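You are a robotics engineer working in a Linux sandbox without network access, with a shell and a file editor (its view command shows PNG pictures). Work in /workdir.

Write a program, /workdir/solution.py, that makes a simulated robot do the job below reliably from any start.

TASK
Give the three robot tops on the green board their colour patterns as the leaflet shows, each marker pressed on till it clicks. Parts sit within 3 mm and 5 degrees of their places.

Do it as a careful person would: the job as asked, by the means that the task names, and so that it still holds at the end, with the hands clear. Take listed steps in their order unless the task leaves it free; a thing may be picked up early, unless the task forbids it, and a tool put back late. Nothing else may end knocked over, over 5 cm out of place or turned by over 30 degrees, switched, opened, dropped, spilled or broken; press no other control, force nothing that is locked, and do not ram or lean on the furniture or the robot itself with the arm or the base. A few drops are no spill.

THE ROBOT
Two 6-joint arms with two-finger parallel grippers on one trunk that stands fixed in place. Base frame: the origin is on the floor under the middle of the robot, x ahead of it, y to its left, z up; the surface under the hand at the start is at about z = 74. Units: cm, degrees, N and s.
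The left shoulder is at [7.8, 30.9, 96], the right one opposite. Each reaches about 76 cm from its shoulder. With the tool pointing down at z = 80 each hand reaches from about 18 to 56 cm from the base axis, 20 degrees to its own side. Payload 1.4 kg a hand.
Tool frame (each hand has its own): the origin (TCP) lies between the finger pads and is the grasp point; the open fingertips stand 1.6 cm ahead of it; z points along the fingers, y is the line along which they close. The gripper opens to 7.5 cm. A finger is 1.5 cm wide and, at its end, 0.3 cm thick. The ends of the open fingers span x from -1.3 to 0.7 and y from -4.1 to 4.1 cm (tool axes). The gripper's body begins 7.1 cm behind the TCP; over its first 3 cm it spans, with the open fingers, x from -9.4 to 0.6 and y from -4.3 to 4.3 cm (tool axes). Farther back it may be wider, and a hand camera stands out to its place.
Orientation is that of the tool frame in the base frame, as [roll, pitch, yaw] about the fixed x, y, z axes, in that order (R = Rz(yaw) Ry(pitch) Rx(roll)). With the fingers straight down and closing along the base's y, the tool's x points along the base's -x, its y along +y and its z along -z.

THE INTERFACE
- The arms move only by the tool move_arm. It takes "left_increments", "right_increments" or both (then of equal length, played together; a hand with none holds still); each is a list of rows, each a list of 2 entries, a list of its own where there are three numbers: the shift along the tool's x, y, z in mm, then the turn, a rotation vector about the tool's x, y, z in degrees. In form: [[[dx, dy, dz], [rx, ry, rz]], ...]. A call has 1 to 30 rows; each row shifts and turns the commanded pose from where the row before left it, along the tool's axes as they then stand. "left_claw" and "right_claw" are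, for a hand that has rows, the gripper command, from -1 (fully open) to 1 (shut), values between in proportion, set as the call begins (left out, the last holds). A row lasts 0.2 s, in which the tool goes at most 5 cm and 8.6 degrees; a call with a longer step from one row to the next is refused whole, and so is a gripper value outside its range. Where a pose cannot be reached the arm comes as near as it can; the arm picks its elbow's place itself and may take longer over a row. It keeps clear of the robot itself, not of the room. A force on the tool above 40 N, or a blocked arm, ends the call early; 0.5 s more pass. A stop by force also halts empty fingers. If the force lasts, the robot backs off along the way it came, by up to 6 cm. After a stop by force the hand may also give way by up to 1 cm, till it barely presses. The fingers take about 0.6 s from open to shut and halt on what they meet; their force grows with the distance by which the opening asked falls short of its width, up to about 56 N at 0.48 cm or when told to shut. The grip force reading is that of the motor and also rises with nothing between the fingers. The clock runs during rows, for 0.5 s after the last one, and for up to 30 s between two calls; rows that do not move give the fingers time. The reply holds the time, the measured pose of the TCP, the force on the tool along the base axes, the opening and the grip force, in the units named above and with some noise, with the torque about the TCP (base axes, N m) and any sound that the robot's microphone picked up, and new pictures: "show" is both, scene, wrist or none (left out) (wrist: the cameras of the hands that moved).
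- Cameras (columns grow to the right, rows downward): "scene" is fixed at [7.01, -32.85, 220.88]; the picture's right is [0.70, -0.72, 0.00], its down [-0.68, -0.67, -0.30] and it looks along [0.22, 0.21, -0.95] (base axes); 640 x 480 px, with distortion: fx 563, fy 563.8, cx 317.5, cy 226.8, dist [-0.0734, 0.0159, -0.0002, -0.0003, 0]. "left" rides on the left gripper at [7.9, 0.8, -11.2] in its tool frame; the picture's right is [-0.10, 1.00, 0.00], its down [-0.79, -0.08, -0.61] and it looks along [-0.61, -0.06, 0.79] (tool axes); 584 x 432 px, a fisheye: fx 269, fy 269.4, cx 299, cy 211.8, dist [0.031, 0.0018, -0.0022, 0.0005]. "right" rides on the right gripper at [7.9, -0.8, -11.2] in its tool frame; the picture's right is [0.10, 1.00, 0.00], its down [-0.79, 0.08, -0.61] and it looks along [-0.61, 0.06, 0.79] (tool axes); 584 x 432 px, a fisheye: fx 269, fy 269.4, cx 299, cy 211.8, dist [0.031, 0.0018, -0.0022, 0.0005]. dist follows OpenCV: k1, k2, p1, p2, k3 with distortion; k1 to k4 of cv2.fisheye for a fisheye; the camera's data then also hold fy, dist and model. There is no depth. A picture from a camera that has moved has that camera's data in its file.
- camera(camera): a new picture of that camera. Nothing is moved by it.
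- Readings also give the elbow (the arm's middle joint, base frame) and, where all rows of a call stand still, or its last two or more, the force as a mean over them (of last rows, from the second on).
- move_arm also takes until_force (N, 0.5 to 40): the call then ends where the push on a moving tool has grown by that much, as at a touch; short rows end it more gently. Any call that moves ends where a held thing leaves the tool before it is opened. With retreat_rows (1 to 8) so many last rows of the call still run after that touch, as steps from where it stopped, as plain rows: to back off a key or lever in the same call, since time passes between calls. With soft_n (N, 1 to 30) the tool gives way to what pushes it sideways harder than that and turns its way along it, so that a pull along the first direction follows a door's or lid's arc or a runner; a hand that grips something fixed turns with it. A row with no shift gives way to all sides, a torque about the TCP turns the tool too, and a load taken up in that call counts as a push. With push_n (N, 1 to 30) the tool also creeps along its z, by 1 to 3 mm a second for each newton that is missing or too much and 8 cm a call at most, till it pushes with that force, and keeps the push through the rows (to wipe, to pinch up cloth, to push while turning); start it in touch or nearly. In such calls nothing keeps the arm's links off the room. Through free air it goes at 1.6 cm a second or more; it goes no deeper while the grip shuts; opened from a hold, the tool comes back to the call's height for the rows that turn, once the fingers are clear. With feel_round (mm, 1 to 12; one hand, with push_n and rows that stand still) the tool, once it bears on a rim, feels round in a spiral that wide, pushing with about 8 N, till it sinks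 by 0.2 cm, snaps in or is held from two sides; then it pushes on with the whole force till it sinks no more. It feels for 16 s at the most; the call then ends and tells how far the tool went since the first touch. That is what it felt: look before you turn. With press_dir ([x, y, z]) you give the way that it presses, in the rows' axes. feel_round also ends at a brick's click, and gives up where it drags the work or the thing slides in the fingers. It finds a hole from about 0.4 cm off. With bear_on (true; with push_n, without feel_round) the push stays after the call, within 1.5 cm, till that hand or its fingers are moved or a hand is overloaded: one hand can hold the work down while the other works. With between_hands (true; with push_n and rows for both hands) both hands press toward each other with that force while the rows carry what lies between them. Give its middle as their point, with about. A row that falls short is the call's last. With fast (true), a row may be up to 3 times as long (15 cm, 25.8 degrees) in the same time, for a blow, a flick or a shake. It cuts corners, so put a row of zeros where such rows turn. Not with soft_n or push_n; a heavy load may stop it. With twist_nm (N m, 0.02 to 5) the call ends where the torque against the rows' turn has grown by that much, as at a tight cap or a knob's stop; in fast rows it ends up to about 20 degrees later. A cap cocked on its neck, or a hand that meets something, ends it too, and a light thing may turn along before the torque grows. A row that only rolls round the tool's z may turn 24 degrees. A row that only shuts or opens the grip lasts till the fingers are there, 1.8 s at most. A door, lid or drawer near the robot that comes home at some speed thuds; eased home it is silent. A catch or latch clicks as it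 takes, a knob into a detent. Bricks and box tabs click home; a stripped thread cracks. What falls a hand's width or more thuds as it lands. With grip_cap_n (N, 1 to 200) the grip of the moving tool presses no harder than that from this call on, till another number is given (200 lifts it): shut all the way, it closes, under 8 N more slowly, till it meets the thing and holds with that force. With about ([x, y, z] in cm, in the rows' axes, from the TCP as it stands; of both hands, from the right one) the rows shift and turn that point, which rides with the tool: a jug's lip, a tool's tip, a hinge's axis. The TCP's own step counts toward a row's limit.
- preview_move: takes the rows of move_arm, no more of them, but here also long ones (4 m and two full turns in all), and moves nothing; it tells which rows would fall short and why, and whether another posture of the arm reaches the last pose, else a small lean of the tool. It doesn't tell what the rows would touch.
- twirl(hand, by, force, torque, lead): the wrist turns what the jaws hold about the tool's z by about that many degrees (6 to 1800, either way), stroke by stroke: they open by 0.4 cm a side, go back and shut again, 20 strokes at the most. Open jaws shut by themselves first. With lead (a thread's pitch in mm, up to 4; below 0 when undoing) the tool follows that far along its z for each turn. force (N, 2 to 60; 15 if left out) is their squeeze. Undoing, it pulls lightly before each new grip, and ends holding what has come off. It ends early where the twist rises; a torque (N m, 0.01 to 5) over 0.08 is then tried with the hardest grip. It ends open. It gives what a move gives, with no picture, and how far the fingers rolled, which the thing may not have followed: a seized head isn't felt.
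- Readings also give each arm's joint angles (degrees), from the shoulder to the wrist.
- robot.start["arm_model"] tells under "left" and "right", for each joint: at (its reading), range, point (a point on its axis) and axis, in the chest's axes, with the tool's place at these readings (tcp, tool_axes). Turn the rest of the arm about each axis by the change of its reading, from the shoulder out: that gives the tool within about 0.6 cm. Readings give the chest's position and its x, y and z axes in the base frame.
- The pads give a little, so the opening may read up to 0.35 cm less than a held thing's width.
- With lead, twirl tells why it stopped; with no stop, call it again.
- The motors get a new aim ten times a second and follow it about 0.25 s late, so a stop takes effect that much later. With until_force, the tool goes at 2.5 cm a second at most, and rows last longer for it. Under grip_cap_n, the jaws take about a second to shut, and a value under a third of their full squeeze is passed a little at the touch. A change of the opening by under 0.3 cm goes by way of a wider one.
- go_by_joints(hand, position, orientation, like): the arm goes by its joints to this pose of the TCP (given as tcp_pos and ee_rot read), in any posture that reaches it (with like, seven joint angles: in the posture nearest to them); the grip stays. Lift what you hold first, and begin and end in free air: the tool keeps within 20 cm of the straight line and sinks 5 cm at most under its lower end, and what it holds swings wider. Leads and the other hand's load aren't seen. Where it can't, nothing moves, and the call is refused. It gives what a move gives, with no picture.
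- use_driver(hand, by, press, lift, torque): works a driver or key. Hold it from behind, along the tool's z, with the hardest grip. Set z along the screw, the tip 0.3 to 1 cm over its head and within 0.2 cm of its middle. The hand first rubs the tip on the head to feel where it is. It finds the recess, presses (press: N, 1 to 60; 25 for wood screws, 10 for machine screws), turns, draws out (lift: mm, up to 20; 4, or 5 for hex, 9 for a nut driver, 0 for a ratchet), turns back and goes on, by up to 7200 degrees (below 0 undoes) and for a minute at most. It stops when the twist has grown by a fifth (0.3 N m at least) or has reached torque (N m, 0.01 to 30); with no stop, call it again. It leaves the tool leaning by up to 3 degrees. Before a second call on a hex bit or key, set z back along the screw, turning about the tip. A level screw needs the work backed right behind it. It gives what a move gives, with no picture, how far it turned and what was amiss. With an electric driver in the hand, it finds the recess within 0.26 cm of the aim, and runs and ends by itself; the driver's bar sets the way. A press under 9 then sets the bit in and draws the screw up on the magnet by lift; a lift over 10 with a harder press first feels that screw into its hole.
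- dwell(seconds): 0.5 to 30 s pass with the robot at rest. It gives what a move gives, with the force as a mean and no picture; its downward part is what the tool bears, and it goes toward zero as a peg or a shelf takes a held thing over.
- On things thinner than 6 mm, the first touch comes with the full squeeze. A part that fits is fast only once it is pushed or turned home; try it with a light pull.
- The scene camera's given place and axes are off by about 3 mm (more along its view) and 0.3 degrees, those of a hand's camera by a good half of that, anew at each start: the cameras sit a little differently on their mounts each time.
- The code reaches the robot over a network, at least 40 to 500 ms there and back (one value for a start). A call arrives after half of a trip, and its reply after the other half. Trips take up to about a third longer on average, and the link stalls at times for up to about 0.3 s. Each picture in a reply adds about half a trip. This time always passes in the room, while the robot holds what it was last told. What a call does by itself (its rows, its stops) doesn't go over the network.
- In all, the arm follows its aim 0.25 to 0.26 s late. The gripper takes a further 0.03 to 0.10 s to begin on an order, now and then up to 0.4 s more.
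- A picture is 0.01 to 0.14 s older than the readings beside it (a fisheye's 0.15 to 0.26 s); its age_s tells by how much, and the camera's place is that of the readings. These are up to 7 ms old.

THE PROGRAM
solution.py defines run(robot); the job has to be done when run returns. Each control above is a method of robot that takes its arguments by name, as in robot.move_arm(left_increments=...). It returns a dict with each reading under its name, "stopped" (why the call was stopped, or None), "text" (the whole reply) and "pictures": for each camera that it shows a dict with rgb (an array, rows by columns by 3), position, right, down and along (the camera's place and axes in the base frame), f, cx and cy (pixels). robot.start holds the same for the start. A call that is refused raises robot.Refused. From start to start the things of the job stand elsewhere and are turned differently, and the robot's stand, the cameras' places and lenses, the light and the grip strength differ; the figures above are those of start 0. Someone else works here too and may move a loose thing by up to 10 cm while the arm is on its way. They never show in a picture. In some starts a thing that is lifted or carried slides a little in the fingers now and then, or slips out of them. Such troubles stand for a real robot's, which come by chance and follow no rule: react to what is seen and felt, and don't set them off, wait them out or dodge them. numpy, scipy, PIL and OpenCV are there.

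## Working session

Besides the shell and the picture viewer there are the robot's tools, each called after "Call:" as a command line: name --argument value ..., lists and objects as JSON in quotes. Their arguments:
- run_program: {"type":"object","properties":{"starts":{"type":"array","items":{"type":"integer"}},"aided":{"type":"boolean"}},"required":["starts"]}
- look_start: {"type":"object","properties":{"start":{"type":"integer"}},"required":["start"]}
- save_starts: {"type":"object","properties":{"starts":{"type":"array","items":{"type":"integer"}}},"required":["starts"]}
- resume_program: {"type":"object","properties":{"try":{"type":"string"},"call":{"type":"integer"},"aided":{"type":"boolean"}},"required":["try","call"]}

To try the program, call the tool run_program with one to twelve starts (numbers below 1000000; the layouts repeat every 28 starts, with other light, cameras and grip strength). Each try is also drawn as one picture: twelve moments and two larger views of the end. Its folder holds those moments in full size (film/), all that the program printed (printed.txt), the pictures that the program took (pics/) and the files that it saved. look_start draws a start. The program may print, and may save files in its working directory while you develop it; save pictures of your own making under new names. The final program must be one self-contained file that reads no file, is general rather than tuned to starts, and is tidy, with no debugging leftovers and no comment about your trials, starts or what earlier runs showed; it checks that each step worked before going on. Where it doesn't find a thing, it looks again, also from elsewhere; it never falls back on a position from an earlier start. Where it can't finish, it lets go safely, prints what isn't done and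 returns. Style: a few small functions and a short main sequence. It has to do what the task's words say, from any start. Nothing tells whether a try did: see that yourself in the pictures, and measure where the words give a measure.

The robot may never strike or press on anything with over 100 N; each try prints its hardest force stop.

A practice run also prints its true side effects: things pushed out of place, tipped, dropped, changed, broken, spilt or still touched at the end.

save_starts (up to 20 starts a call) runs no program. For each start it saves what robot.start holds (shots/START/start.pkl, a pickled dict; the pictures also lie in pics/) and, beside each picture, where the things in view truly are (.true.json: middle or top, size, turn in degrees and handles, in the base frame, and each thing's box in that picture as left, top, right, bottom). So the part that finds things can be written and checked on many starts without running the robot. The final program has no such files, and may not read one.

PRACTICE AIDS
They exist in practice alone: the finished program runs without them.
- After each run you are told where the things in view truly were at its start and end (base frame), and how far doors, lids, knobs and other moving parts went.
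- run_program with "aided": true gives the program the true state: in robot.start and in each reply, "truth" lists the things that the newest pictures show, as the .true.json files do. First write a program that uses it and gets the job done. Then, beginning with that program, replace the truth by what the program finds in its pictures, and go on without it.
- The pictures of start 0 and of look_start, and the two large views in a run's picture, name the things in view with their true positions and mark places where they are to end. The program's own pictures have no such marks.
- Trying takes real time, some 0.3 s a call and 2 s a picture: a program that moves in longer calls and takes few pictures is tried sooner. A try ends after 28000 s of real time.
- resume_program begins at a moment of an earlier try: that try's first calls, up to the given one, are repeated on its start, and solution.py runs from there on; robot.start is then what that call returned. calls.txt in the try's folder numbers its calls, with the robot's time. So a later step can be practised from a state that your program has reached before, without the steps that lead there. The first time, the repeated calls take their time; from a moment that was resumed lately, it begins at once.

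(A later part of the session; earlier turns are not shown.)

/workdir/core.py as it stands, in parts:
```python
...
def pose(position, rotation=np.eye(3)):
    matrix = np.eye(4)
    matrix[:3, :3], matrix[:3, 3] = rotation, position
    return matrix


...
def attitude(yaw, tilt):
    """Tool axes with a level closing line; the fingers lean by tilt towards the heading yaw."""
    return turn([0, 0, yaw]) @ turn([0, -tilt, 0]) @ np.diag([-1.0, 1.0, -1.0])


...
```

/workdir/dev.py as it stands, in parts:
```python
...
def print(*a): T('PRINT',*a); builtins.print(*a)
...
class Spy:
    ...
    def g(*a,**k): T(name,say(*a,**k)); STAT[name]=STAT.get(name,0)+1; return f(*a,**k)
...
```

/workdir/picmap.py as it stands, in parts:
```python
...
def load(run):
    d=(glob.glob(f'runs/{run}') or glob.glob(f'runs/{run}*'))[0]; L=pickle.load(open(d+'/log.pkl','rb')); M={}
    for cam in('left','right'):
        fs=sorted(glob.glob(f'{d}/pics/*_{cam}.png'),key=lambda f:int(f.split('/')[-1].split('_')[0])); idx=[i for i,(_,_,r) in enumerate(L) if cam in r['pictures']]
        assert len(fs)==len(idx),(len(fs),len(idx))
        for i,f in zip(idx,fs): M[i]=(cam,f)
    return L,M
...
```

```bash
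cd /workdir && cat > an38.py <<'E'
import pickle,numpy as np
from core import *
np.set_printoptions(precision=2,suppress=True,linewidth=200)
S=pickle.load(open('tmp/S.pkl','rb'))
P=np.array([pose([x-0.35+sh,y,z],attitude(yaw,tilt)) for x,y,z,yaw,tilt,sh in S])
def balls(v):
    B=v[3:].reshape(-1,4); return np.r_[B,B[NS:]*[1,-1,1,1]]
def gaps(v):
    B=balls(v); b=np.einsum('nij,kj->nki',P[:,:3,:3],B[:,:3])+P[:,None,:3,3]
    d=np.stack([b[...,0]-v[0],b[...,2]-v[1],np.abs(b[...,1])-v[2]],-1)
    return np.where(d.max(-1)>0,np.linalg.norm(np.maximum(d,0),axis=-1),d.max(-1))-B[:,3]
NS=5
v0=np.r_[16.2,86.2,46,np.array([[7.9,.8,-11.2,2.5],[-4.4,0,-9,5],[-5,0,-17,6],[0,0,-2,2],[-8,0,-9,3],[-1,4.8,-8,2],[-1,3,0,1.5]]).ravel()]
f=least_squares(lambda v:np.r_[gaps(v).min(1),(v-v0)*np.r_[1,.3,.1,np.full(len(v)-3,.08)]],v0,loss='soft_l1',f_scale=0.3)
v=f.x; print(v[:3]); print(v[3:].reshape(-1,4)); g=gaps(v); r=g.min(1); print(np.bincount(g.argmin(1)),np.percentile(r,[0,1,5,25,50,75,95,99,100]))
for i in np.argsort(-np.abs(r))[:14]: print(S[i],round(r[i],2),g[i].argmin())
E
python an38.py
```

```text
[15.41 86.   42.65]
[[  8.48   0.91 -12.85   2.53]
 [ -6.5   -0.06  -7.67   6.9 ]
 [ -5.    -0.   -17.     6.  ]
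 [  0.77  -0.24  -3.58   1.41]
 [ -8.     0.    -9.     3.  ]
 [ -0.11   4.67  -5.61   2.16]
 [ -0.47   3.16   0.19   2.14]]
[183  88   0   9   0  46  55 130  85] [-2.2  -1.43 -0.67 -0.16  0.    0.16  0.62  3.6   7.72]
[ 25.61  20.18  90.69 -19.5   35.37   0.9 ] 7.72 0
[23.5  32.07 90.45  9.51 13.74  0.9 ] 7.52 6
[21.39 45.03 90.59 57.59 31.84  0.8 ] 5.49 6
[23.5  31.28 82.7  21.1   6.82  0.6 ] 4.38 5
[18.57 47.34 87.52 55.78 30.99  0.3 ] 3.82 3
[15.76 37.57 91.92 66.17 22.12  0.7 ] 3.79 6
[ 15.05  24.17  91.83 -73.44  11.27   0.4 ] 3.59 8
[20.68 34.3  82.04 11.37 -4.2   1.  ] 3.58 5
[18.57 28.88 91.68 64.27 19.45  0.6 ] 3.57 6
[21.39 40.22 88.11 32.57 12.1   0.8 ] 3.41 6
[ 15.76  35.37  91.69 -53.37 -24.37   0.4 ] 3.18 8
[19.98 35.63 89.42 29.45 -0.43  0.4 ] 2.6 6
[ 16.46  31.18  90.66 -33.55  11.37   0.7 ] 2.43 8
[ 15.76  37.36  90.68 -41.91   7.67   1.  ] 2.42 8
```

```bash
cd /workdir && cat > an38.py <<'E'
import pickle,numpy as np
from core import *
np.set_printoptions(precision=2,suppress=True,linewidth=200)
S=pickle.load(open('tmp/S.pkl','rb'))
P=np.array([pose([x-0.35+sh,y,z],attitude(yaw,tilt)) for x,y,z,yaw,tilt,sh in S])
def balls(v):
    B=v[5:].reshape(-1,4); return np.r_[B,B[NS:]*[1,-1,1,1]]
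def gaps(v,B=None):
    B=balls(v) if B is None else B; b=np.einsum('nij,kj->nki',P[:,:3,:3],B[:,:3])+P[:,None,:3,3]
    d=np.stack([b[...,0]-v[0],b[...,2]-v[1],np.abs(b[...,1])-v[2]],-1)
    slab=np.where(d.max(-1)>0,np.linalg.norm(np.maximum(d,0),axis=-1),d.max(-1))
    return np.minimum(slab,np.hypot(b[...,0]-v[3],b[...,1]-30)-v[4])-B[:,3]
NS=2
v0=np.r_[15.4,86,43,7,5,np.array([[8.5,.9,-12.8,2.5],[4,0,-12.5,1.5],[-7,3,-8,3],[0,4.7,-6,2],[-.5,3,0,2]]).ravel()]
f=least_squares(lambda v:np.r_[gaps(v).min(1),(v-v0)*np.r_[3,.3,.1,.1,.1,np.full(len(v)-5,.08)]],v0,loss='soft_l1',f_scale=0.3)
v=f.x; print(v[:5]); print(v[5:].reshape(-1,4)); g=gaps(v); r=g.min(1); print(np.bincount(g.argmin(1)),np.percentile(r,[0,1,5,25,50,75,95,99,100]))
for i in np.argsort(-np.abs(r))[:14]: print(S[i],round(r[i],2),g[i].argmin())
E
python an38.py
```

```text
[15.39 85.98 42.66  6.89  3.88]
[[  8.61   0.9  -12.85   2.46]
 [  3.71  -1.55 -16.02   0.99]
 [ -7.42   2.25  -7.01   4.68]
 [ -0.03   4.8   -5.68   2.05]
 [ -0.44   3.22  -0.65   2.2 ]]
[197   3   6  49  46  77 135  83] [-1.93 -1.35 -0.67 -0.14  0.    0.15  0.6   1.06  1.37]
[ 15.05  14.89  74.11   9.05 -24.69   0.8 ] -1.93 4
[ 15.05  35.8   74.05  -3.62 -21.48   0.6 ] -1.84 7
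[24.91 29.19 83.69 -1.69 30.92  0.9 ] -1.7 0
[ 15.05  32.83  75.95  -1.26 -25.82   0.8 ] -1.48 7
[  27.02    2.1    74.52 -139.1   -20.56    0.6 ] -1.39 5
[20.68 34.3  82.04 11.37 -4.2   1.  ] 1.37 0
[15.76 37.57 91.92 66.17 22.12  0.7 ] -1.36 0
[  22.79   20.59   74.36 -102.07  -25.3     0.5 ] -1.35 5
[  25.61   11.69   74.03 -128.03  -19.91    1.  ] -1.35 5
[17.87 25.92 89.15 51.08  8.37  0.6 ] 1.26 3
[ 19.28  29.    84.61 -18.57 -13.31   0.4 ] 1.26 7
[ 15.76  37.36  90.68 -41.91   7.67   1.  ] 1.25 6
[21.39 33.89 76.99 22.84  7.22  0.6 ] -1.24 0
[ 16.46  37.36  74.08  12.02 -19.55   0.3 ] -1.23 4
```

```bash
cd /workdir; ls; cat build.sh; wc -l src/*.py; cat src/a_geometry.py
```

```text
an1.py
an10.py
an11.py
an12.py
an13.py
an14.py
an2.py
an20.py
an21.py
an22.py
an23.py
an24.py
an25.py
an26.py
an27.py
an28.py
an29.py
an3.py
an30.py
an31.py
an32.py
an33.py
an34.py
an35.py
an36.py
an37.py
an38.py
an4.py
an5.py
an6.py
an7.py
an8.py
an9.py
build.sh
core.py
dev.py
dev_old.py
e1.py
e2.py
e3.py
e4.py
e5.py
e6.py
e7.py
e8.py
e9.py
layouts.py
lib0.py
mkexp.py
old
picmap.py
pics
plansim.py
plot.py
replay.py
runs
sheet.py
shots
solution.py
src
start0
tmp
tr.py
vis0.py
x1.py
x2.py
x3.py
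#!/bin/sh
cd /workdir
cat src/a_geometry.py src/b_vision.py src/c_arm.py src/d_world.py src/e_plan.py src/f_work.py > core.py
if [ "$1" = final ]; then cp core.py solution.py; else cat core.py dev.py > solution.py; fi
python -c "import solution"
  100 src/a_geometry.py
  145 src/b_vision.py
  192 src/c_arm.py
  251 src/d_world.py
  107 src/e_plan.py
  183 src/f_work.py
  978 total
"""Press the colour markers onto the three robot tops, as the leaflet shows.

Each wrist picture is matched against the studs and markers, which gives the arm's true
pose. All aiming is done in that measured pose. Units: cm, degrees, N.
"""
import re
from contextlib import contextmanager
from dataclasses import dataclass
from itertools import product

import cv2
import numpy as np
from scipy.ndimage import map_coordinates
from scipy.optimize import least_squares
from scipy.spatial.transform import Rotation

# The leaflet's steps in their order, each as: centre, far left, far right, near left, near right.
PATTERNS = {
    "left": ("blue", "green", "pink", "pink", "green"),
    "middle": ("yellow", "pink", "green", "green", "green"),
    "right": ("blue", "pink", "pink", "green", "pink"),
}
# Studs in the board's frame (x away from the robot, y to the left), in the same order.
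STUDS = np.array([(x, y + top) for top in (18.3, 0.0, -18.3) for x, y in
                  ((0, 0), (5.477, 3.5), (5.477, -3.5), (-3.5, 5.477), (-3.5, -5.477))])
BOARD_HALF = np.array([10.0, 28.0])
RADIUS = {"green": 2.0, "pink": 2.0, "blue": 2.5, "yellow": 2.5}
TABLE_Z = 74.0
LOOSE_Z = TABLE_Z + 0.5      # middle of a marker that lies on the table
STUD_Z = TABLE_Z + 2.22      # middle of a stud
SEATED_Z = TABLE_Z + 2.4     # middle of a marker that is home
PERCHED_Z = TABLE_Z + 3.0    # middle of a marker that stands on the tip of a stud
UP = np.array([0.0, 0.0, 1.0])


# ---------------------------------------------------------------- geometry

def turn(vector):
    """Rotation matrix of a rotation vector in degrees."""
    return cv2.Rodrigues(np.radians(np.asarray(vector, float)))[0]


def pose(position, rotation=np.eye(3)):
    matrix = np.eye(4)
    matrix[:3, :3], matrix[:3, 3] = rotation, position
    return matrix


def spin(rotation):
    """Rotation vector in degrees of a rotation matrix."""
    return Rotation.from_matrix(rotation[:3, :3]).as_rotvec(degrees=True)


def nudged(matrix, change):
    """A pose after a shift and a turn about its own origin, both in the outer axes."""
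    return pose(matrix[:3, 3] + change[:3], turn(change[3:]) @ matrix[:3, :3])


def apply(matrix, points):
    return np.asarray(points) @ matrix[:3, :3].T + matrix[:3, 3]


def unit(vectors):
    return vectors / np.linalg.norm(vectors, axis=-1, keepdims=True)


def attitude(yaw, tilt):
    """Tool axes with a level closing line; the fingers lean by tilt towards the heading yaw."""
    return turn([0, 0, yaw]) @ turn([0, -tilt, 0]) @ np.diag([-1.0, 1.0, -1.0])


def placed(axes, point, target):
    """The tool pose that brings a point of the tool to the target."""
    return pose(target - axes @ point, axes)


def forward(joints, base):
    """Tool pose at the joint angles: waist, shoulder, elbow, wrist pitch, swing and roll."""
    waist, shoulder, elbow, pitch, swing, roll = joints
    return (pose(base, turn([0, 0, waist])) @ pose([2, 0, 0], turn([0, shoulder, 0]))
            @ pose([0, 0, 26.4], turn([0, elbow - 90, 0])) @ pose([24.5, 0, 6], turn([0, pitch, 0]))
            @ pose([7.4, 0, 0], turn([0, 0, swing - 90]) @ turn([roll, 0, 0]))
            @ pose([16.63, 0, -4.4], turn([0, 90, 0])))


def inverse(tool, base, spare=0.01):
    """Joint angles for a tool pose; towards one that is too far the arm is stretched but for spare."""
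    wrist = apply(tool, [-4.4, 0, -16.63]) - base
    waist = np.degrees(np.arctan2(wrist[1], wrist[0]))
    wrist, x, z = np.array([wrist, tool[:3, 0], tool[:3, 2]]) @ turn([0, 0, waist])
    dip = np.arctan2(-z[2], z[0])
    out, high = wrist[0] - 2 - 7.4 * np.cos(dip), wrist[2] + 7.4 * np.sin(dip)
    upper, fore = 26.4, np.hypot(24.5, 6)
    span = np.clip(np.hypot(out, high), 2.0, upper + fore - spare)
    shoulder = np.arctan2(out, high) - np.arccos((span**2 + upper**2 - fore**2) / (2 * span * upper))
    elbow = np.arccos((span**2 - upper**2 - fore**2) / (2 * upper * fore)) + np.arctan2(6, 24.5)
    unrolled = np.array([-np.sin(dip), 0, -np.cos(dip)])
    roll = np.arctan2(np.cross(unrolled, x) @ z, unrolled @ x)
    rest = [shoulder, elbow, dip + np.pi / 2 - shoulder - elbow, np.arccos(np.clip(-z[1], -1, 1)), roll]
    return np.r_[waist, np.degrees(rest)]
```

```bash
cd /workdir; cat src/b_vision.py
```

```text
# ---------------------------------------------------------------- pictures

HUES = {"green": (100, 150, 0.0), "pink": (310, 350, 0.58),
        "blue": (212, 245, 0.52), "yellow": (34, 65, 0.85)}       # hue range, least saturation
CONTRAST = {"green": (-1, 1, -1), "pink": (1, -1.6, 1), "blue": (-0.5, -0.5, 1), "yellow": (0.3, 0.7, -1.3)}


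@dataclass
class Sighting:
    """A stud or a marker in the camera's frame; the distance is judged from its size."""
    kind: str
    ray: np.ndarray
    distance: float
    pixels: float        # apparent radius

    @property
    def error(self):
        return self.distance * (0.008 + 0.35 / self.pixels)


class Picture:
    """A fisheye picture of a wrist camera and what is found in it."""

    def __init__(self, data):
        self.rgb = data["rgb"].astype(np.float32)
        self.focal = np.array([data["f"], data["fy"]])
        self.middle = np.array([data["cx"], data["cy"]])
        self.lens = [*data["dist"][::-1], 1.0]
        axes = np.c_[data["right"], data["down"], data["along"]]
        self.pose = pose(data["position"], Rotation.from_matrix(axes).as_matrix())
        self.outlines = {colour: self._outlines(colour, mask) for colour, mask in self._masks().items()}

    def rays(self, pixels):
        flat = (np.reshape(pixels, (-1, 2)) - self.middle) / self.focal
        bent = angle = np.maximum(np.linalg.norm(flat, axis=1), 1e-9)
        for _ in range(6):
            angle = bent / np.polyval(self.lens, angle**2)
        return np.c_[flat * (np.sin(angle) / bent)[:, None], np.cos(angle)]

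    def project(self, points):
        off = np.maximum(np.hypot(points[:, 0], points[:, 1]), 1e-9)
        angle = np.arctan2(off, points[:, 2])
        return points[:, :2] * (angle * np.polyval(self.lens, angle**2) / off)[:, None] * self.focal + self.middle

    def _masks(self):
        smooth = cv2.GaussianBlur(self.rgb, (0, 0), 0.8)
        hue, saturation, value = cv2.split(cv2.cvtColor(smooth, cv2.COLOR_RGB2HSV))
        masks = {colour: (hue > low) & (hue < high) & (saturation > least) & (value > 28)
                 for colour, (low, high, least) in HUES.items()}
        masks["green"] &= smooth[..., 1] > 1.68 * (smooth[..., 0] + smooth[..., 2]) + 1   # purer than the board
        return {colour: cv2.morphologyEx(mask.astype(np.uint8), cv2.MORPH_OPEN, np.ones((3, 3)))
                for colour, mask in masks.items()}

    def _outlines(self, colour, mask):
        """Rays through the sub-pixel edge of each patch of a colour."""
        score = cv2.GaussianBlur(self.rgb @ np.float32(CONTRAST[colour]), (0, 0), 0.6)
        steps, found = np.arange(-3, 4.01, 0.25), []
        for contour in cv2.findContours(mask, cv2.RETR_EXTERNAL, cv2.CHAIN_APPROX_NONE)[0]:
            if cv2.contourArea(contour) < 30:
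                continue
            points = contour[:, 0].astype(float)
            along = np.roll(points, -2, 0) - np.roll(points, 2, 0)
            normal = unit(np.c_[-along[:, 1], along[:, 0]] + 1e-6)
            probe = points[:, None] + steps[:, None] * normal[:, None]
            profile = map_coordinates(score, [probe[..., 1], probe[..., 0]], order=1, mode="nearest")
            drop = profile[:, :-4] - profile[:, 4:]
            weight = np.clip(drop - 0.5 * drop.max(1, keepdims=True), 0, None) + 1e-6
            edge = points + normal * (weight @ steps[2:-2] / weight.sum(1) + 0.2)[:, None]
            keep = (points > 2).all(1) & (points < np.array(mask.shape[::-1]) - 3).all(1) & (drop.max(1) > 4)
            if keep.sum() >= max(16, 0.5 * len(keep)):
                found.append(self.rays(edge[keep]))
        return found

    def miss(self, rays, centre, normal, radius, either_rim=True):
        """Pixels by which rays pass outside a marker's silhouette, or its upper rim if that is nearer."""
        sink = np.minimum(rays @ normal, -0.03)
        flat, middle = rays - np.outer(rays @ normal, normal), centre - (centre @ normal) * normal
        top, bottom = (centre @ normal + 0.5) / sink, (centre @ normal - 0.5) / sink

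        def gap(reach):
            aside = flat * reach[:, None] - middle
            size = np.maximum(np.linalg.norm(aside, axis=1), 1e-9)
            slant = np.hypot(1, (aside * rays).sum(1) / size / sink)
            return self.focal[0] * (size - radius) / slant / np.abs(reach)

        outer = gap(np.clip(flat @ middle / np.maximum((flat**2).sum(1), 1e-9), top, bottom))
        upper = gap(top) if either_rim else outer
        return np.where(np.abs(outer) < np.abs(upper), outer, upper)

    def markers(self, normal):
        """The patches that have the shape of a marker whose axis is normal."""
        found = []
        for colour, outlines in self.outlines.items():
            for rays in outlines:
                radius, ray = RADIUS[colour], unit(rays.mean(0))
                centre = ray * radius / np.sin(np.percentile(np.arccos(np.clip(rays @ ray, -1, 1)), 92))
                if ray @ normal > -0.06 or np.linalg.norm(centre) > 75:
                    continue
                for either_rim, loss in ((False, "soft_l1"), (True, "cauchy")):
                    fit = least_squares(lambda c: self.miss(rays, c, normal, radius, either_rim), centre,
                                        loss=loss, f_scale=0.5, max_nfev=12)
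                    centre = fit.x
                distance = np.linalg.norm(centre)
                pixels, on_edge = self.focal[0] * radius / distance, np.abs(fit.fun) < 1.0
                if on_edge.mean() > 0.62 and on_edge.sum() > 2.6 * pixels:
                    found.append(Sighting(colour, centre / distance, distance, pixels))
        return found

    def track(self, colour, centre, normal, axis):
        """Centre of a marker near the given one and its turn about axis; None if it isn't there."""
        radius, rays = RADIUS[colour], np.vstack([np.zeros((0, 3))] + self.outlines[colour])
        rays = rays[rays @ unit(centre) > np.cos(1.7 * radius / np.linalg.norm(centre))]
        if len(rays) < 60:
            return None
        x = np.r_[centre, 0.0]
        for either_rim, loss in ((False, "soft_l1"), (True, "cauchy")):
            fit = least_squares(lambda x: self.miss(rays, x[:3], turn(x[3] * axis) @ normal, radius, either_rim), x,
                                loss=loss, f_scale=0.5, x_scale=[1, 1, 1, 20], max_nfev=25)
            x = fit.x
        return (x[:3], x[3]) if (np.abs(fit.fun) < 1.0).sum() > 90 else None

    def studs(self):
        """Small white spots on black."""
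        grey, least, most = self.rgb.mean(2), self.rgb.min(2), self.rgb.max(2)
        ground = cv2.morphologyEx(cv2.GaussianBlur(grey, (0, 0), 1), cv2.MORPH_OPEN, np.ones((37, 37)))
        white = (least > 1.6 * ground + 22) & (least > 0.55 * most)
        _, labels, stats, _ = cv2.connectedComponentsWithStats(white.astype(np.uint8))
        found = []
        for label, (x, y, w, h, area) in enumerate(stats):
            inside = min(x, y, grey.shape[1] - x - w, grey.shape[0] - y - h) >= 5
            if not (inside and 5 <= area <= 900 and area > 0.5 * w * h and max(w, h) < 1.9 * min(w, h)):
                continue
            window = np.s_[y - 5:y + h + 5, x - 5:x + w + 5]
            away = cv2.distanceTransform((labels[window] != label).astype(np.uint8), cv2.DIST_L2, 3)
            ring, patch = (away > 2.5) & (away < 4.5), grey[window]
            top, base = np.percentile(patch[away == 0], 80), np.median(patch[ring])
            if base > 0.33 * top or np.percentile(most[window][ring], 70) > 0.55 * top:
                continue
            weight = np.clip(2.5 * (patch - base) / (top - base) - 0.4, 0, 1) * (away < 2.5)
            centre = (np.mgrid[window][::-1] * weight).sum((1, 2)) / weight.sum()
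            pixels = np.sqrt(weight.sum() / np.pi)
            found.append(Sighting("stud", self.rays(centre)[0], self.focal[0] * 0.57 / pixels, pixels))
        return found
```

```bash
cd /workdir; cat src/c_arm.py
```

```text
# ---------------------------------------------------------------- the arm

LOW = np.array([-143.0, -87.0, 28.0, -86.0, 4.0, -115.0])       # usable joint ranges
HIGH = np.array([144.0, 116.0, 174.0, 87.0, 177.0, 116.0])
SPARE_REACH = 0.55                                              # a straighter elbow is not steerable
LAG = np.array([0.28, 0.55, 0.85, 0.8, 0.5, 0.5])               # by which friction holds a joint back
LAG_PER_CM = np.array([0, 0.016, 0, 0, 0, 0])                   # and more with the arm's reach
GIVE = np.array([0.3, 0.3, 0.3, 0.6, 0.6, 0.6])                 # scale from a joint's load to its yield
RUN_UP = np.array([-1.0, 0, 2.0, 0, 0, 1.5])                    # of waist, elbow and roll; the rest follows
RUN_UP_HEIGHT = 2.5
EASE = (1, 1, 0.66, 0.38, 0.18, 0.06, 0)
CARRY_Z = TABLE_Z + 8.0
STILL = [[0.0, 0.0, 0.0], [0.0, 0.0, 0.0]]


class Setback(Exception):
    """A step did not work; it is to be planned anew."""


@contextmanager
def attempt():
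    try:
        yield
    except Setback as setback:
        print(f"Setback: {setback}.")


@dataclass
class Held:
    """The marker between the fingers, in the tool's frame."""
    colour: str
    centre: np.ndarray
    normal: np.ndarray

    @property
    def tilt(self):
        """The tilt of the tool at which the marker is level."""
        return np.degrees(np.arctan2(-self.normal[0], -self.normal[2]))


class Arm:
    """One arm, steered by its joints. Its true pose differs from its readings by an error (a shift
    of the whole arm and a turn of the three wrist joints) that the pictures tell."""

    def __init__(self, robot, name):
        self.robot, self.name, self.other = robot, name, None
        self.side = 1 if name == "left" else -1
        self.base = np.array([6.0, 30.0 * self.side, 96.0])
        self.error = self.trusted = np.zeros(6)
        self.fix = 0                                 # how many landmarks the newest picture matched
        self.scale = dict.fromkeys(RADIUS, 0.99)     # true distance of a marker over that judged by its size
        self.limit = 44.0                            # it swings round no farther ahead than this
        self.held, self.clicked, self.parked = None, False, False
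        self.take(robot.start)
        self.command = self.reading
        self.mount = np.linalg.inv(self.reading) @ self.picture().pose

    def take(self, reply):
        self.reply = reply
        axes = Rotation.from_euler("xyz", reply[self.name + "_ee_rot"], degrees=True).as_matrix()
        self.reading = pose(reply[self.name + "_tcp_pos"], axes)
        self.joints = inverse(self.reading, self.base)
        self.width = reply[self.name + "_gripper_width"]
        for sound in re.findall("snap|click|pop", str(reply.get("heard"))):
            self.clicked = sound != "pop"

    def picture(self):
        return Picture(self.reply["pictures"][self.name])

    def tool_at(self, joints, error):
        return forward(joints + np.r_[0, 0, 0, error[3:]], self.base + error[:3])

    def joints_for(self, tool):
        return inverse(tool, self.base + self.error[:3], SPARE_REACH) - np.r_[0, 0, 0, self.error[3:]]

    @property
    def tool(self):
        return self.tool_at(self.joints, self.error)

    @property
    def camera(self):
        return self.tool @ self.mount

    def levers(self, joints, point):
        """How a point of the tool moves for a degree of each joint."""
        places = np.array([apply(self.tool_at(joints + step, self.error), point) for step in 0.1 * np.eye(7, 6)])
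        return 10 * (places[:6] - places[6]).T

    def play(self, path, opening=None, rest=0, look=False):
        """Command a list of joint angles, a row for each (more where the step is too long)."""
        rows, options, self.parked = [], {}, False
        for joints in path:
            goal, parts = forward(np.clip(joints, LOW, HIGH), self.base), 2
            while parts > 1:
                step = np.linalg.inv(self.command) @ goal
                parts = int(max(np.linalg.norm(step[:3, 3]) / 4.8, np.linalg.norm(spin(step)) / 8.3)) + 1
                shift, rotation = np.round(10 * step[:3, 3] / parts, 1), np.round(spin(step) / parts, 2)
                rows.append([shift.tolist(), rotation.tolist()])
                self.command = self.command @ pose(shift / 10, turn(rotation))
        rows += [STILL] * max(rest, 3 * look)
        if opening is not None:
            options[self.name + "_claw"] = float(np.clip(1 - opening / 3.75, -1, 1))
        for first in range(0, len(rows), 30):
            if look and first + 30 >= len(rows):
                options["show"] = "wrist"
            self.take(self.robot.move_arm(**{self.name + "_increments": rows[first:first + 30]}, **options))
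            if self.reply["stopped"]:
                self.other.take(self.reply)
                self.command, self.other.command = self.reading, self.other.reading
                raise Setback(self.reply["stopped"])
            if "out of reach" in self.reply["text"]:
                self.command = self.reading
                raise Setback(f"the {self.name} arm fell short")

    def follow(self, aims, push=0.0, **options):
        """Go through joint angles, leading each joint by its lag; push is a force straight down."""
        lag = LAG + LAG_PER_CM * np.hypot(*(self.reading[:3, 3] - self.base)[:2])
        lead = 0.6 * np.clip(inverse(self.command, self.base) - self.joints, -lag, lag)
        load = -push * GIVE * self.levers(self.joints, np.zeros(3))[2]
        path = []
        for before, aim in zip([self.joints, *aims], aims):
            lead = np.where(np.abs(aim - before) > 0.03, np.sign(aim - before) * lag, lead)
            path.append(aim + lead + load)
        self.play(path, **options)

    def approach(self, axes, point, target, free=True, **options):
        """Bring a point of the tool straight down to the target. From rest the joints only move in
        jerks, so all of them take a run-up. In free air, what is missed corrects the command."""
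        aim, run_up = self.joints_for(placed(axes, point, target)), RUN_UP.copy()
        levers = self.levers(aim, point)
        run_up[[1, 3, 4]] = np.linalg.solve(levers[:, [1, 3, 4]], RUN_UP_HEIGHT * UP - levers @ RUN_UP)
        self.follow([aim + part * run_up for part in EASE], rest=2, **options)
        goal = self.tool_at(aim, self.error)
        if free:
            self.command = nudged(self.command, 0.55 * np.r_[(self.tool - goal)[:3, 3], spin(self.tool @ np.linalg.inv(goal))])
        return apply(self.tool, point) - apply(goal, point)

    def steady(self, axes, point, target, within):
        """Approach a target in free air until it is met closely enough."""
        for _ in range(4):
            if (np.abs(self.approach(axes, point, target)) < within).all():
                break

    def rise(self, height, **options):
        self.follow([self.joints_for(pose(part * height * UP) @ self.tool) for part in (0.2, 0.5, 0.8, 1)], **options)

    def polar(self, tool):
        """A pose as bearing and distance from the shoulder, height, heading and tilt."""
        x, y = tool[:2, 3] - self.base[:2]
        yaw = np.degrees(np.arctan2(-tool[0, 1], tool[1, 1]))
        bearing = np.degrees(np.arctan2(y, x))
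        tilt = np.degrees(np.arctan2(-tool[2, 0], -tool[2, 2]))
        return np.array([bearing, np.hypot(x, y), tool[2, 3], (yaw - bearing + 180) % 360 - 180, tilt])

    def travel(self, goal, **options):
        """Rise, draw clear of leaflet and stand, swing round, reach out and come down to a true tool pose."""
        self.error = self.trusted
        start, end = self.polar(self.tool), self.polar(goal)
        corners = np.array([start] * 3 + [end] * 3)
        corners[1:5, 2] = np.maximum(corners[1:5, 2], CARRY_Z)
        if abs(end[0] - start[0]) > 3:
            nearest_ahead = np.radians(np.clip(0, *sorted((start[0], end[0]))))
            corners[2:4, 1] = np.clip(corners[2:4, 1], 25, (self.limit - self.base[0]) / np.cos(nearest_ahead))
        aims = []
        for a, b in zip(corners, corners[1:]):
            change = np.abs(b - a)
            count = np.ceil(max(np.radians(change[0]) * max(a[1], b[1]) / 3.2, change[1] / 3.2, change[2] / 2.0,
                                (change[0] + change[3]) / 7.5, change[4] / 5))
            for bearing, distance, z, heading, tilt in np.linspace(a, b, int(count) + 1)[1:]:
                x, y, _ = self.base + turn([0, 0, bearing]) @ [distance, 0, 0]
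                aims.append(self.joints_for(pose([x, y, z], attitude(bearing + heading, tilt))))
        self.follow(aims, **options)

    def watch_held(self, picture):
        """Measure the held marker anew, since it may have slid or turned in the fingers."""
        held, to_camera = self.held, np.linalg.inv(self.mount)
        scale = self.scale[held.colour]
        fit = picture.track(held.colour, apply(to_camera, held.centre) / scale, to_camera[:3, :3] @ held.normal,
                            to_camera[:3, 1])
        if fit:
            held.centre = apply(self.mount, fit[0] * scale)
            if abs(fit[1]) > 4.5:
                held.normal = turn([0, fit[1], 0]) @ held.normal

    def held_rests_at(self, z, trust):
        """The held marker's height is known, which tells how far it is from the camera."""
        eye, centre = self.camera[:3, 3], apply(self.tool, self.held.centre)
        ratio = 1 + trust * np.clip((z - eye[2]) / (centre[2] - eye[2]) - 1, -0.03, 0.03)
        self.scale[self.held.colour] = np.clip(self.scale[self.held.colour] * ratio, 0.96, 1.025)
        self.held.centre = apply(np.linalg.inv(self.tool), eye + ratio * (centre - eye))
```

```bash
cd /workdir; cat src/d_world.py; cat src/e_plan.py
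```

```text
# ---------------------------------------------------------------- the map of the table

# Places to look from (x, y, z, yaw, tilt), for the left arm.
BOARD_STATIONS = ((35, 6, 100, -12, 12), (38, 16, 97, -28, 16), (30, 0, 100, 0, 5),
                  (41, 4, 98, 5, 15), (30, 14, 102, 10, 0), (36, -6, 100, -25, 10))
SEARCH_STATIONS = ((28, 12, 97, -10, -5), (42, 12, 95, -10, 18), (45, 36, 96, 0, 26), (29, 42, 99, 10, 0))
CHANCE = np.random.default_rng(0)


@dataclass(eq=False)
class Marker:
    colour: str
    centre: np.ndarray
    error: float         # how well its place is known
    tries: int = 0       # how often it was chosen and not taken


@dataclass(eq=False)
class Slot:
    name: str
    colour: str
    stud: np.ndarray
    filled: bool = False

    @property
    def seat(self):
        return np.array([*self.stud[:2], SEATED_Z])


def on_plane(camera, rays, z):
    """Where rays of a camera meet the level plane at height z."""
    rays = rays @ camera[:3, :3].T
    return camera[:3, 3] + rays * ((z - camera[2, 3]) / np.minimum(rays[..., 2], -1e-3))[..., None]


def camera_over_board(picture):
    """The camera's pose in the board's frame, if the picture shows the studs of all three tops."""
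    rays = np.array([stud.ray for stud in picture.studs()]).reshape(-1, 3)
    seen, model = on_plane(picture.pose, rays, STUD_Z)[:, :2] @ [1, 1j], STUDS @ [1, 1j]
    guesses = []
    for a, b, k in product(seen, seen, range(10)):
        scale = (a - b) / (model[k] - model[k + 5])
        if abs(scale - 1) < 0.5:
            gaps = np.abs(seen[:, None] - (a + scale * (model - model[k]))).min(0)
            guesses.append((np.minimum(gaps, 2.0).sum(), a - scale * model[k], scale))
    if not guesses:
        return None
    _, middle, scale = min(guesses, key=lambda guess: guess[0])
    camera = np.linalg.inv(pose([middle.real, middle.imag, 0], turn([0, 0, np.angle(scale, deg=True)]))) @ picture.pose
    gaps = np.abs(seen[:, None] - (middle + scale * model))
    points = np.c_[STUDS, np.full(len(STUDS), STUD_Z)]
    for gate in (2.0, 1.0, 0.4):
        near = gaps.min(0) < gate
        if near.sum() < 8:
            return None
        matched, start = rays[gaps.argmin(0)[near]], camera
        fit = least_squares(lambda x: 270 * (unit(apply(np.linalg.inv(nudged(start, x)), points[near])) - matched).ravel(),
                            np.zeros(6), loss="soft_l1")
        camera = nudged(start, fit.x)
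        gaps = np.linalg.norm(on_plane(camera, rays, STUD_Z)[:, None] - points, axis=2)
    return camera if (gaps.min(0) < 0.4).sum() >= 12 else None


def calibrate(views):
    """The board's pose and the arms' errors that agree with all (arm, joints, camera) views."""
    arms = list({arm.name: arm for arm, _, _ in views}.values())

    def board(x):
        return pose([x[0], x[1], 0], turn([0, 0, x[2]]))

    def misfit(x):
        errors = [x[3:] / 4]
        for arm, joints, camera in views:
            tool = arm.tool_at(joints, x[3:].reshape(-1, 6)[arms.index(arm)])
            gap = np.linalg.inv(tool @ arm.mount) @ board(x) @ camera
            errors += [gap[:3, 3] / 0.3, spin(gap) / 0.5, (tool - forward(joints, arm.base))[:3, 3] / 1.0]
        return np.concatenate(errors)

    x = least_squares(misfit, np.r_[45.0, np.zeros(2 + 6 * len(arms))]).x
    for arm, error in zip(arms, x[3:].reshape(-1, 6)):
        arm.error = arm.trusted = error
    return board(x)


class Table:
    """Where the studs and the loose markers are."""

    def __init__(self, board, arms):
        self.board, self.arms, self.loose = board, arms, []
        places = ("centre", "far left", "far right", "near left", "near right")
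        wanted = [(f"{place} of the {top} top", colour)
                  for top, colours in PATTERNS.items() for place, colour in zip(places, colours)]
        self.slots = [Slot(name, colour, apply(board, [*stud, STUD_Z])) for (name, colour), stud in zip(wanted, STUDS)]

    def off_board(self, points):
        """Level distance of points from the board; below zero over it."""
        over = np.abs(apply(np.linalg.inv(self.board), points)[..., :2]) - BOARD_HALF
        return np.where(over.max(-1) > 0, np.linalg.norm(np.maximum(over, 0), axis=-1), over.max(-1))

    def landmarks(self):
        marks = [(slot.colour, slot.seat, 0.05) if slot.filled else ("stud", slot.stud, 0.02) for slot in self.slots]
        marks += [(marker.colour, marker.centre, marker.error) for marker in self.loose]
        return [np.array(column) for column in zip(*marks)]

    def obstacles(self):
        """Middles and radii of all markers and bare studs."""
        things = [(marker.centre, RADIUS[marker.colour]) for marker in self.loose]
        things += [(slot.seat, RADIUS[slot.colour] if slot.filled else 0.5) for slot in self.slots]
        return [np.array(column) for column in zip(*things)]

    def locate(self, arm, picture, sightings):
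        """Correct the arm's error so that the sightings fall on the landmarks; tells how many do."""
        kinds, points, blurs = self.landmarks()
        if not sightings:
            return 0
        rays = np.array([s.ray for s in sightings])
        distances, doubts = np.array([(s.distance, s.error / s.distance) for s in sightings]).T
        is_stud = np.array([s.kind == "stud" for s in sightings])
        alike = np.array([s.kind for s in sightings])[:, None] == kinds
        error = arm.error

        def seen_from(error):
            return apply(np.linalg.inv(arm.tool_at(arm.joints, error) @ arm.mount), points)

        for gate in (3.0, 1.6, 0.7):
            local = seen_from(error)
            reach = np.linalg.norm(local, axis=1)
            gaps = np.linalg.norm(rays[:, None] * reach[:, None] - local, axis=2)
            gaps[~alike | (np.abs(np.log(distances[:, None] / reach)) > np.where(is_stud, 0.4, 0.2)[:, None])] = 99
            mark = gaps.argmin(1)
            use = (gaps.min(1) < gate + blurs[mark]) & (gaps.argmin(0)[mark] == np.arange(len(mark)))
            if not use.any():
                return 0
            mark = mark[use]
            spread = np.hypot(np.where(is_stud[use], 0.3, 0.5) / picture.focal[0], blurs[mark] / reach[mark])
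            depth = np.where(is_stud[use], 99, doubts[use])

            def misfit(x):
                local = seen_from(x)[mark]
                fits = np.r_[((unit(local) - rays[use]) / spread[:, None]).ravel(),
                             np.log(np.linalg.norm(local, axis=1) / distances[use]) / depth]
                return np.r_[fits / (1 + (fits / 2)**2)**0.25, (x - arm.error) / 0.45]

            error = least_squares(misfit, error, max_nfev=10).x
        arm.error = error
        return int(use.sum())

    def lying(self, camera, sighting, fix):
        """The loose marker that a sighting stands for; None if no marker can lie there."""
        eye, ray = camera[:3, 3], camera[:3, :3] @ sighting.ray
        reach = (LOOSE_Z - eye[2]) / min(ray[2], -1e-3)
        errors = np.array([(0.002 + 0.012 / max(fix, 0.5)**0.5) * reach / abs(ray[2]), sighting.error])
        on_table = abs(sighting.distance - reach) < max(2 * np.hypot(*errors), 3 * sighting.error)
        if on_table and self.off_board(eye + reach * ray) > 1.0:
            centre = eye + ray * np.average([reach, sighting.distance], weights=errors**-2)
            in_reach = np.hypot(centre[0] - 6, abs(centre[1]) - 30) < 75
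            return Marker(sighting.kind, centre, (errors**-2).sum()**-0.5) if in_reach else None
        centre = eye + sighting.distance * ray
        seated = any(slot.filled and np.linalg.norm(slot.seat - centre) < 2 + 2 * sighting.error for slot in self.slots)
        on_board = self.off_board(centre) < 2.5 and abs(centre[2] - SEATED_Z) < 1.5 + sighting.error
        return Marker(sighting.kind, centre, sighting.error) if on_board and not seated else None

    def note(self, camera, sightings, fix):
        """Update the loose markers from a located picture; returns those that it shows."""
        shown, strays = [], []
        for fresh in filter(None, (self.lying(camera, sighting, fix) for sighting in sightings)):
            known = self.nearest(fresh, self.loose)
            gap = np.linalg.norm(known.centre - fresh.centre) if known else np.inf
            if known and gap < max(3.0, 2 * (known.error + fresh.error)):
                if fresh.error < max(1.5 * known.error, 0.35) or gap > 3 * fresh.error:
                    known.centre, known.error = fresh.centre, fresh.error
                shown.append(known)
            elif fresh.error < 2.0:
                strays.append(fresh)
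        for fresh in sorted(strays, key=lambda marker: marker.error):
            moved = self.nearest(fresh, [marker for marker in self.loose if marker not in shown])
            if self.missing(fresh.colour) > 0:
                self.loose.append(fresh)
                shown.append(fresh)
            elif moved and np.linalg.norm(moved.centre - fresh.centre) < 12:
                moved.centre, moved.error = fresh.centre, fresh.error
                shown.append(moved)
        return shown

    @staticmethod
    def nearest(marker, others):
        alike = [other for other in others if other.colour == marker.colour]
        return min(alike, key=lambda other: np.linalg.norm(other.centre - marker.centre), default=None)

    def missing(self, colour):
        """How many markers of a colour are not accounted for."""
        held = [arm.held for arm in self.arms if arm.held]
        return (sum(slot.colour == colour and not slot.filled for slot in self.slots)
                - sum(marker.colour == colour for marker in self.loose + held))

    def observe(self, arm):
        """Take in the arm's newest picture; returns the loose markers that it shows."""
        picture = arm.picture()
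        markers = picture.markers(arm.camera[2, :3])
        if arm.held:
            arm.watch_held(picture)
            markers = [s for s in markers if np.linalg.norm(apply(arm.mount, s.ray * s.distance) - arm.held.centre) > 2.5]
        arm.fix = self.locate(arm, picture, markers + picture.studs())
        if arm.fix >= 8:
            arm.trusted = arm.error
        return self.note(arm.camera, markers, arm.fix)


def station(arm, x, y, z, yaw, tilt):
    """A tool pose given for the left arm, mirrored for the right one."""
    return pose([x, y * arm.side, z], attitude(yaw * arm.side, tilt))


def park(arm):
    if not arm.parked:
        arm.travel(station(arm, 27, 46, 99, 38, 0))
        arm.parked = True


def find_board(arms):
    """Let each arm look at the board until it has seen all of it twice; None if neither does."""
    views = []
    for arm, place in product(arms, BOARD_STATIONS):
        if sum(view[0] is arm for view in views) < 2:
            with attempt():
                park(arm.other)
                arm.travel(station(arm, *place), opening=0.5, look=True)
                picture = arm.picture()
                camera = camera_over_board(picture)
                if camera is not None:
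                    views.append((arm, arm.joints, camera, picture))
    if not views:
        return None
    table = Table(calibrate([view[:3] for view in views]), arms)
    for arm in arms:
        arm.limit = table.board[0, 3] + 8
    for _, _, camera, picture in views:
        table.note(table.board @ camera, picture.markers(camera[2, :3]), 15)
    return table


def search(table):
    """Look over the table from changing places until all markers are accounted for."""
    for arm, place in product(table.arms[::-1], SEARCH_STATIONS):
        if not any(table.missing(colour) > 0 for colour in RADIUS):
            return
        park(arm.other)
        arm.travel(station(arm, *(place + CHANCE.uniform(-1, 1, 5) * [3, 4, 2, 12, 4])), opening=0.5, look=True)
        table.observe(arm)


# ---------------------------------------------------------------- choosing arm and grip

TILTS = (-22, -13, -4, 5, 12, 20, 25, 30, 35, 40, 44, 47, 50, 53)
STEEPEST_PLACING = 30
HEADINGS = np.arange(-90, 91, 10)
TIP_GAP = 0.3                # by which the fingertips stay above the held marker's underside
TIP_CORNERS = np.array([[0.7, 0, 1.6], [-0.8, 0, 1.6]])
# Balls round the camera, the ends of the finger rail, the gripper's body and the wrist motor.
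HULL = np.array([[7.9, 0, -11.2, 1.9], [-0.5, 4.8, -8, 1.6], [-0.5, -4.8, -8, 1.6], [-7.5, 0, -8, 3], [-11.5, 0, -16.6, 3.5]])
# Where a marker may be laid down, in the board's frame: before the board and beside it.
SPOTS = np.array([(x, y, LOOSE_Z) for x, y in [*product((-14.5, -19), range(-36, 37, 4)),
                                               *product((-8, 0, 8), (-39, -33, 33, 39))]])


def grip_point(tilt):
    """Where in the tool's frame a marker's middle is when the fingertips just clear its ground."""
    axes = attitude(0, tilt)
    point = axes @ [np.clip(tilt / 30, -1, 1) * 0.45 - 0.05, 0, 1.6]
    point[2] = (TIP_CORNERS @ axes.T)[:, 2].min() + 0.5 - TIP_GAP
    return axes.T @ point


def lowest_tip(axes):
    return min(TIP_CORNERS, key=lambda corner: corner @ axes[2])


def hand_room(table, tool):
    """Least distance of the hand's bulk from table, board, markers, the robot's stand and the leaflet."""
    balls, (centres, sizes) = apply(tool, HULL[:, :3]), table.obstacles()
    x, y, z = balls.T
    aside = np.linalg.norm(balls[:, :2] - centres[:, None, :2], axis=2) - sizes[:, None]
    foot = max(table.board[0, 3] + 13, tool[0, 3] + 4)
    gaps = (z - TABLE_Z + 0.3, np.hypot(np.maximum(table.off_board(balls), 0), np.maximum(z - SEATED_Z + 0.8, 0)),
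            np.hypot(np.maximum(aside, 0), np.maximum(z - centres[:, 2:] - 0.5, 0)).min(0),
            np.max([x - 16.2, z - 86.2, np.abs(y) - 46], axis=0), np.hypot(x - 6, np.abs(y) - 30) - 7,
            0.87 * (foot - x) + 0.49 * (z - TABLE_Z))
    return (np.min(gaps, axis=0) - HULL[:, 3]).min()


def finger_room(table, axes, target, radius):
    """Least distance of the open fingers from what lies round the target."""
    ahead, (centres, sizes) = np.cross(axes[:, 1], UP), table.obstacles()
    tips = np.array([target + side * (radius + 1.2) * axes[:, 1] + along * ahead
                     for side, along in product((-1, 1), (-0.7, 0.7))])
    others = np.linalg.norm((centres - target)[:, :2], axis=1) > 1.0
    gaps = np.linalg.norm(tips[:, None, :2] - centres[others, :2], axis=2) - sizes[others]
    edge = table.off_board(tips).min() if table.off_board(target) > 0 else np.inf
    return min(gaps.min(), edge) - 0.3


def best_attitude(table, arm, target, tilt, radius, caprice=0.0):
    """Cost and tool axes of the best way to have a marker at the target; the cost is infinite if none is."""
    bearing = np.degrees(np.arctan2(*(target - arm.base)[1::-1]))
    best, point = (np.inf, None), grip_point(tilt)
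    for heading in sorted(HEADINGS, key=abs):
        cost = ((tilt - 10) / 12)**2 + (heading / 40)**2
        if cost > best[0] or target[1] * arm.side < -24:
            break
        axes = attitude(bearing + heading, tilt)
        joints = arm.joints_for(placed(axes, point, target))
        tool = arm.tool_at(joints, arm.error)
        slack = min((joints - LOW).min(), (HIGH - joints).min())
        short = np.linalg.norm(apply(tool, point) - target)
        if slack > 5 or (tilt >= 50 and heading == 0 and short < 2):     # at full stretch, grip what it reaches
            rooms = np.array([slack / 24, hand_room(table, tool) / 2.5, finger_room(table, axes, target, radius) / 1.2])
            cost += np.maximum(1 - rooms, 0)**2 @ [14, 8, 6] + 12 * short + caprice * CHANCE.uniform()
            if rooms[1] > -0.1 and rooms[2] > -0.8 and cost < best[0]:
                best = cost, axes
    return best


def direct_ways(table, source, slot, caprice=0.0):
    """All (cost, arm, tilt) by which a marker can go from the source to the slot in one grip."""
    ways = [(sum(best_attitude(table, arm, target, tilt, RADIUS[slot.colour], caprice)[0] for target in (source, slot.seat)),
             arm, tilt) for arm, tilt in product(table.arms, TILTS) if tilt <= STEEPEST_PLACING]
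    return [way for way in ways if way[0] < 24]


def choose_grip(table, marker, slot, caprice):
    """The arm and tilt to take a marker with, and whether it can then go straight to the slot."""
    direct = direct_ways(table, marker.centre, slot, caprice) if slot else []
    ways = direct or [(best_attitude(table, arm, marker.centre, tilt, RADIUS[marker.colour], caprice)[0], arm, tilt)
                      for arm, tilt in product(table.arms, TILTS)]
    cost, arm, tilt = min(ways, key=lambda way: way[0])
    if cost == np.inf:
        raise Setback(f"a {marker.colour} marker is out of reach")
    return arm, tilt, bool(direct)


def choose_spot(table, arm, slot):
    """A free place on the table for the held marker, handy for the slot, and the tool axes there."""
    radius, ways = RADIUS[arm.held.colour], []
    level = min(TILTS, key=lambda tilt: abs(tilt - arm.held.tilt))
    tilts = [tilt for tilt in TILTS if abs(tilt - level) <= 25 and tilt <= STEEPEST_PLACING]
    for spot in apply(table.board, SPOTS):
        if all(np.linalg.norm(marker.centre - spot) > radius + RADIUS[marker.colour] + 1.5 for marker in table.loose):
            cost, axes = min(((cost + abs(tilt - level) / 5, axes) for tilt in tilts
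                              for cost, axes in [best_attitude(table, arm, spot, tilt, radius)]), key=lambda way: way[0])
            if cost < np.inf:
                onward = [way[0] for way in direct_ways(table, spot, slot)] if slot else [0]
                ways.append((cost + min(onward, default=40 + abs(spot[1]) / 2) + np.linalg.norm(spot - arm.tool[:3, 3]) / 20,
                             spot, axes))
    if not ways:
        raise Setback("there is no free place on the table")
    return min(ways, key=lambda way: way[0])[1:]
```

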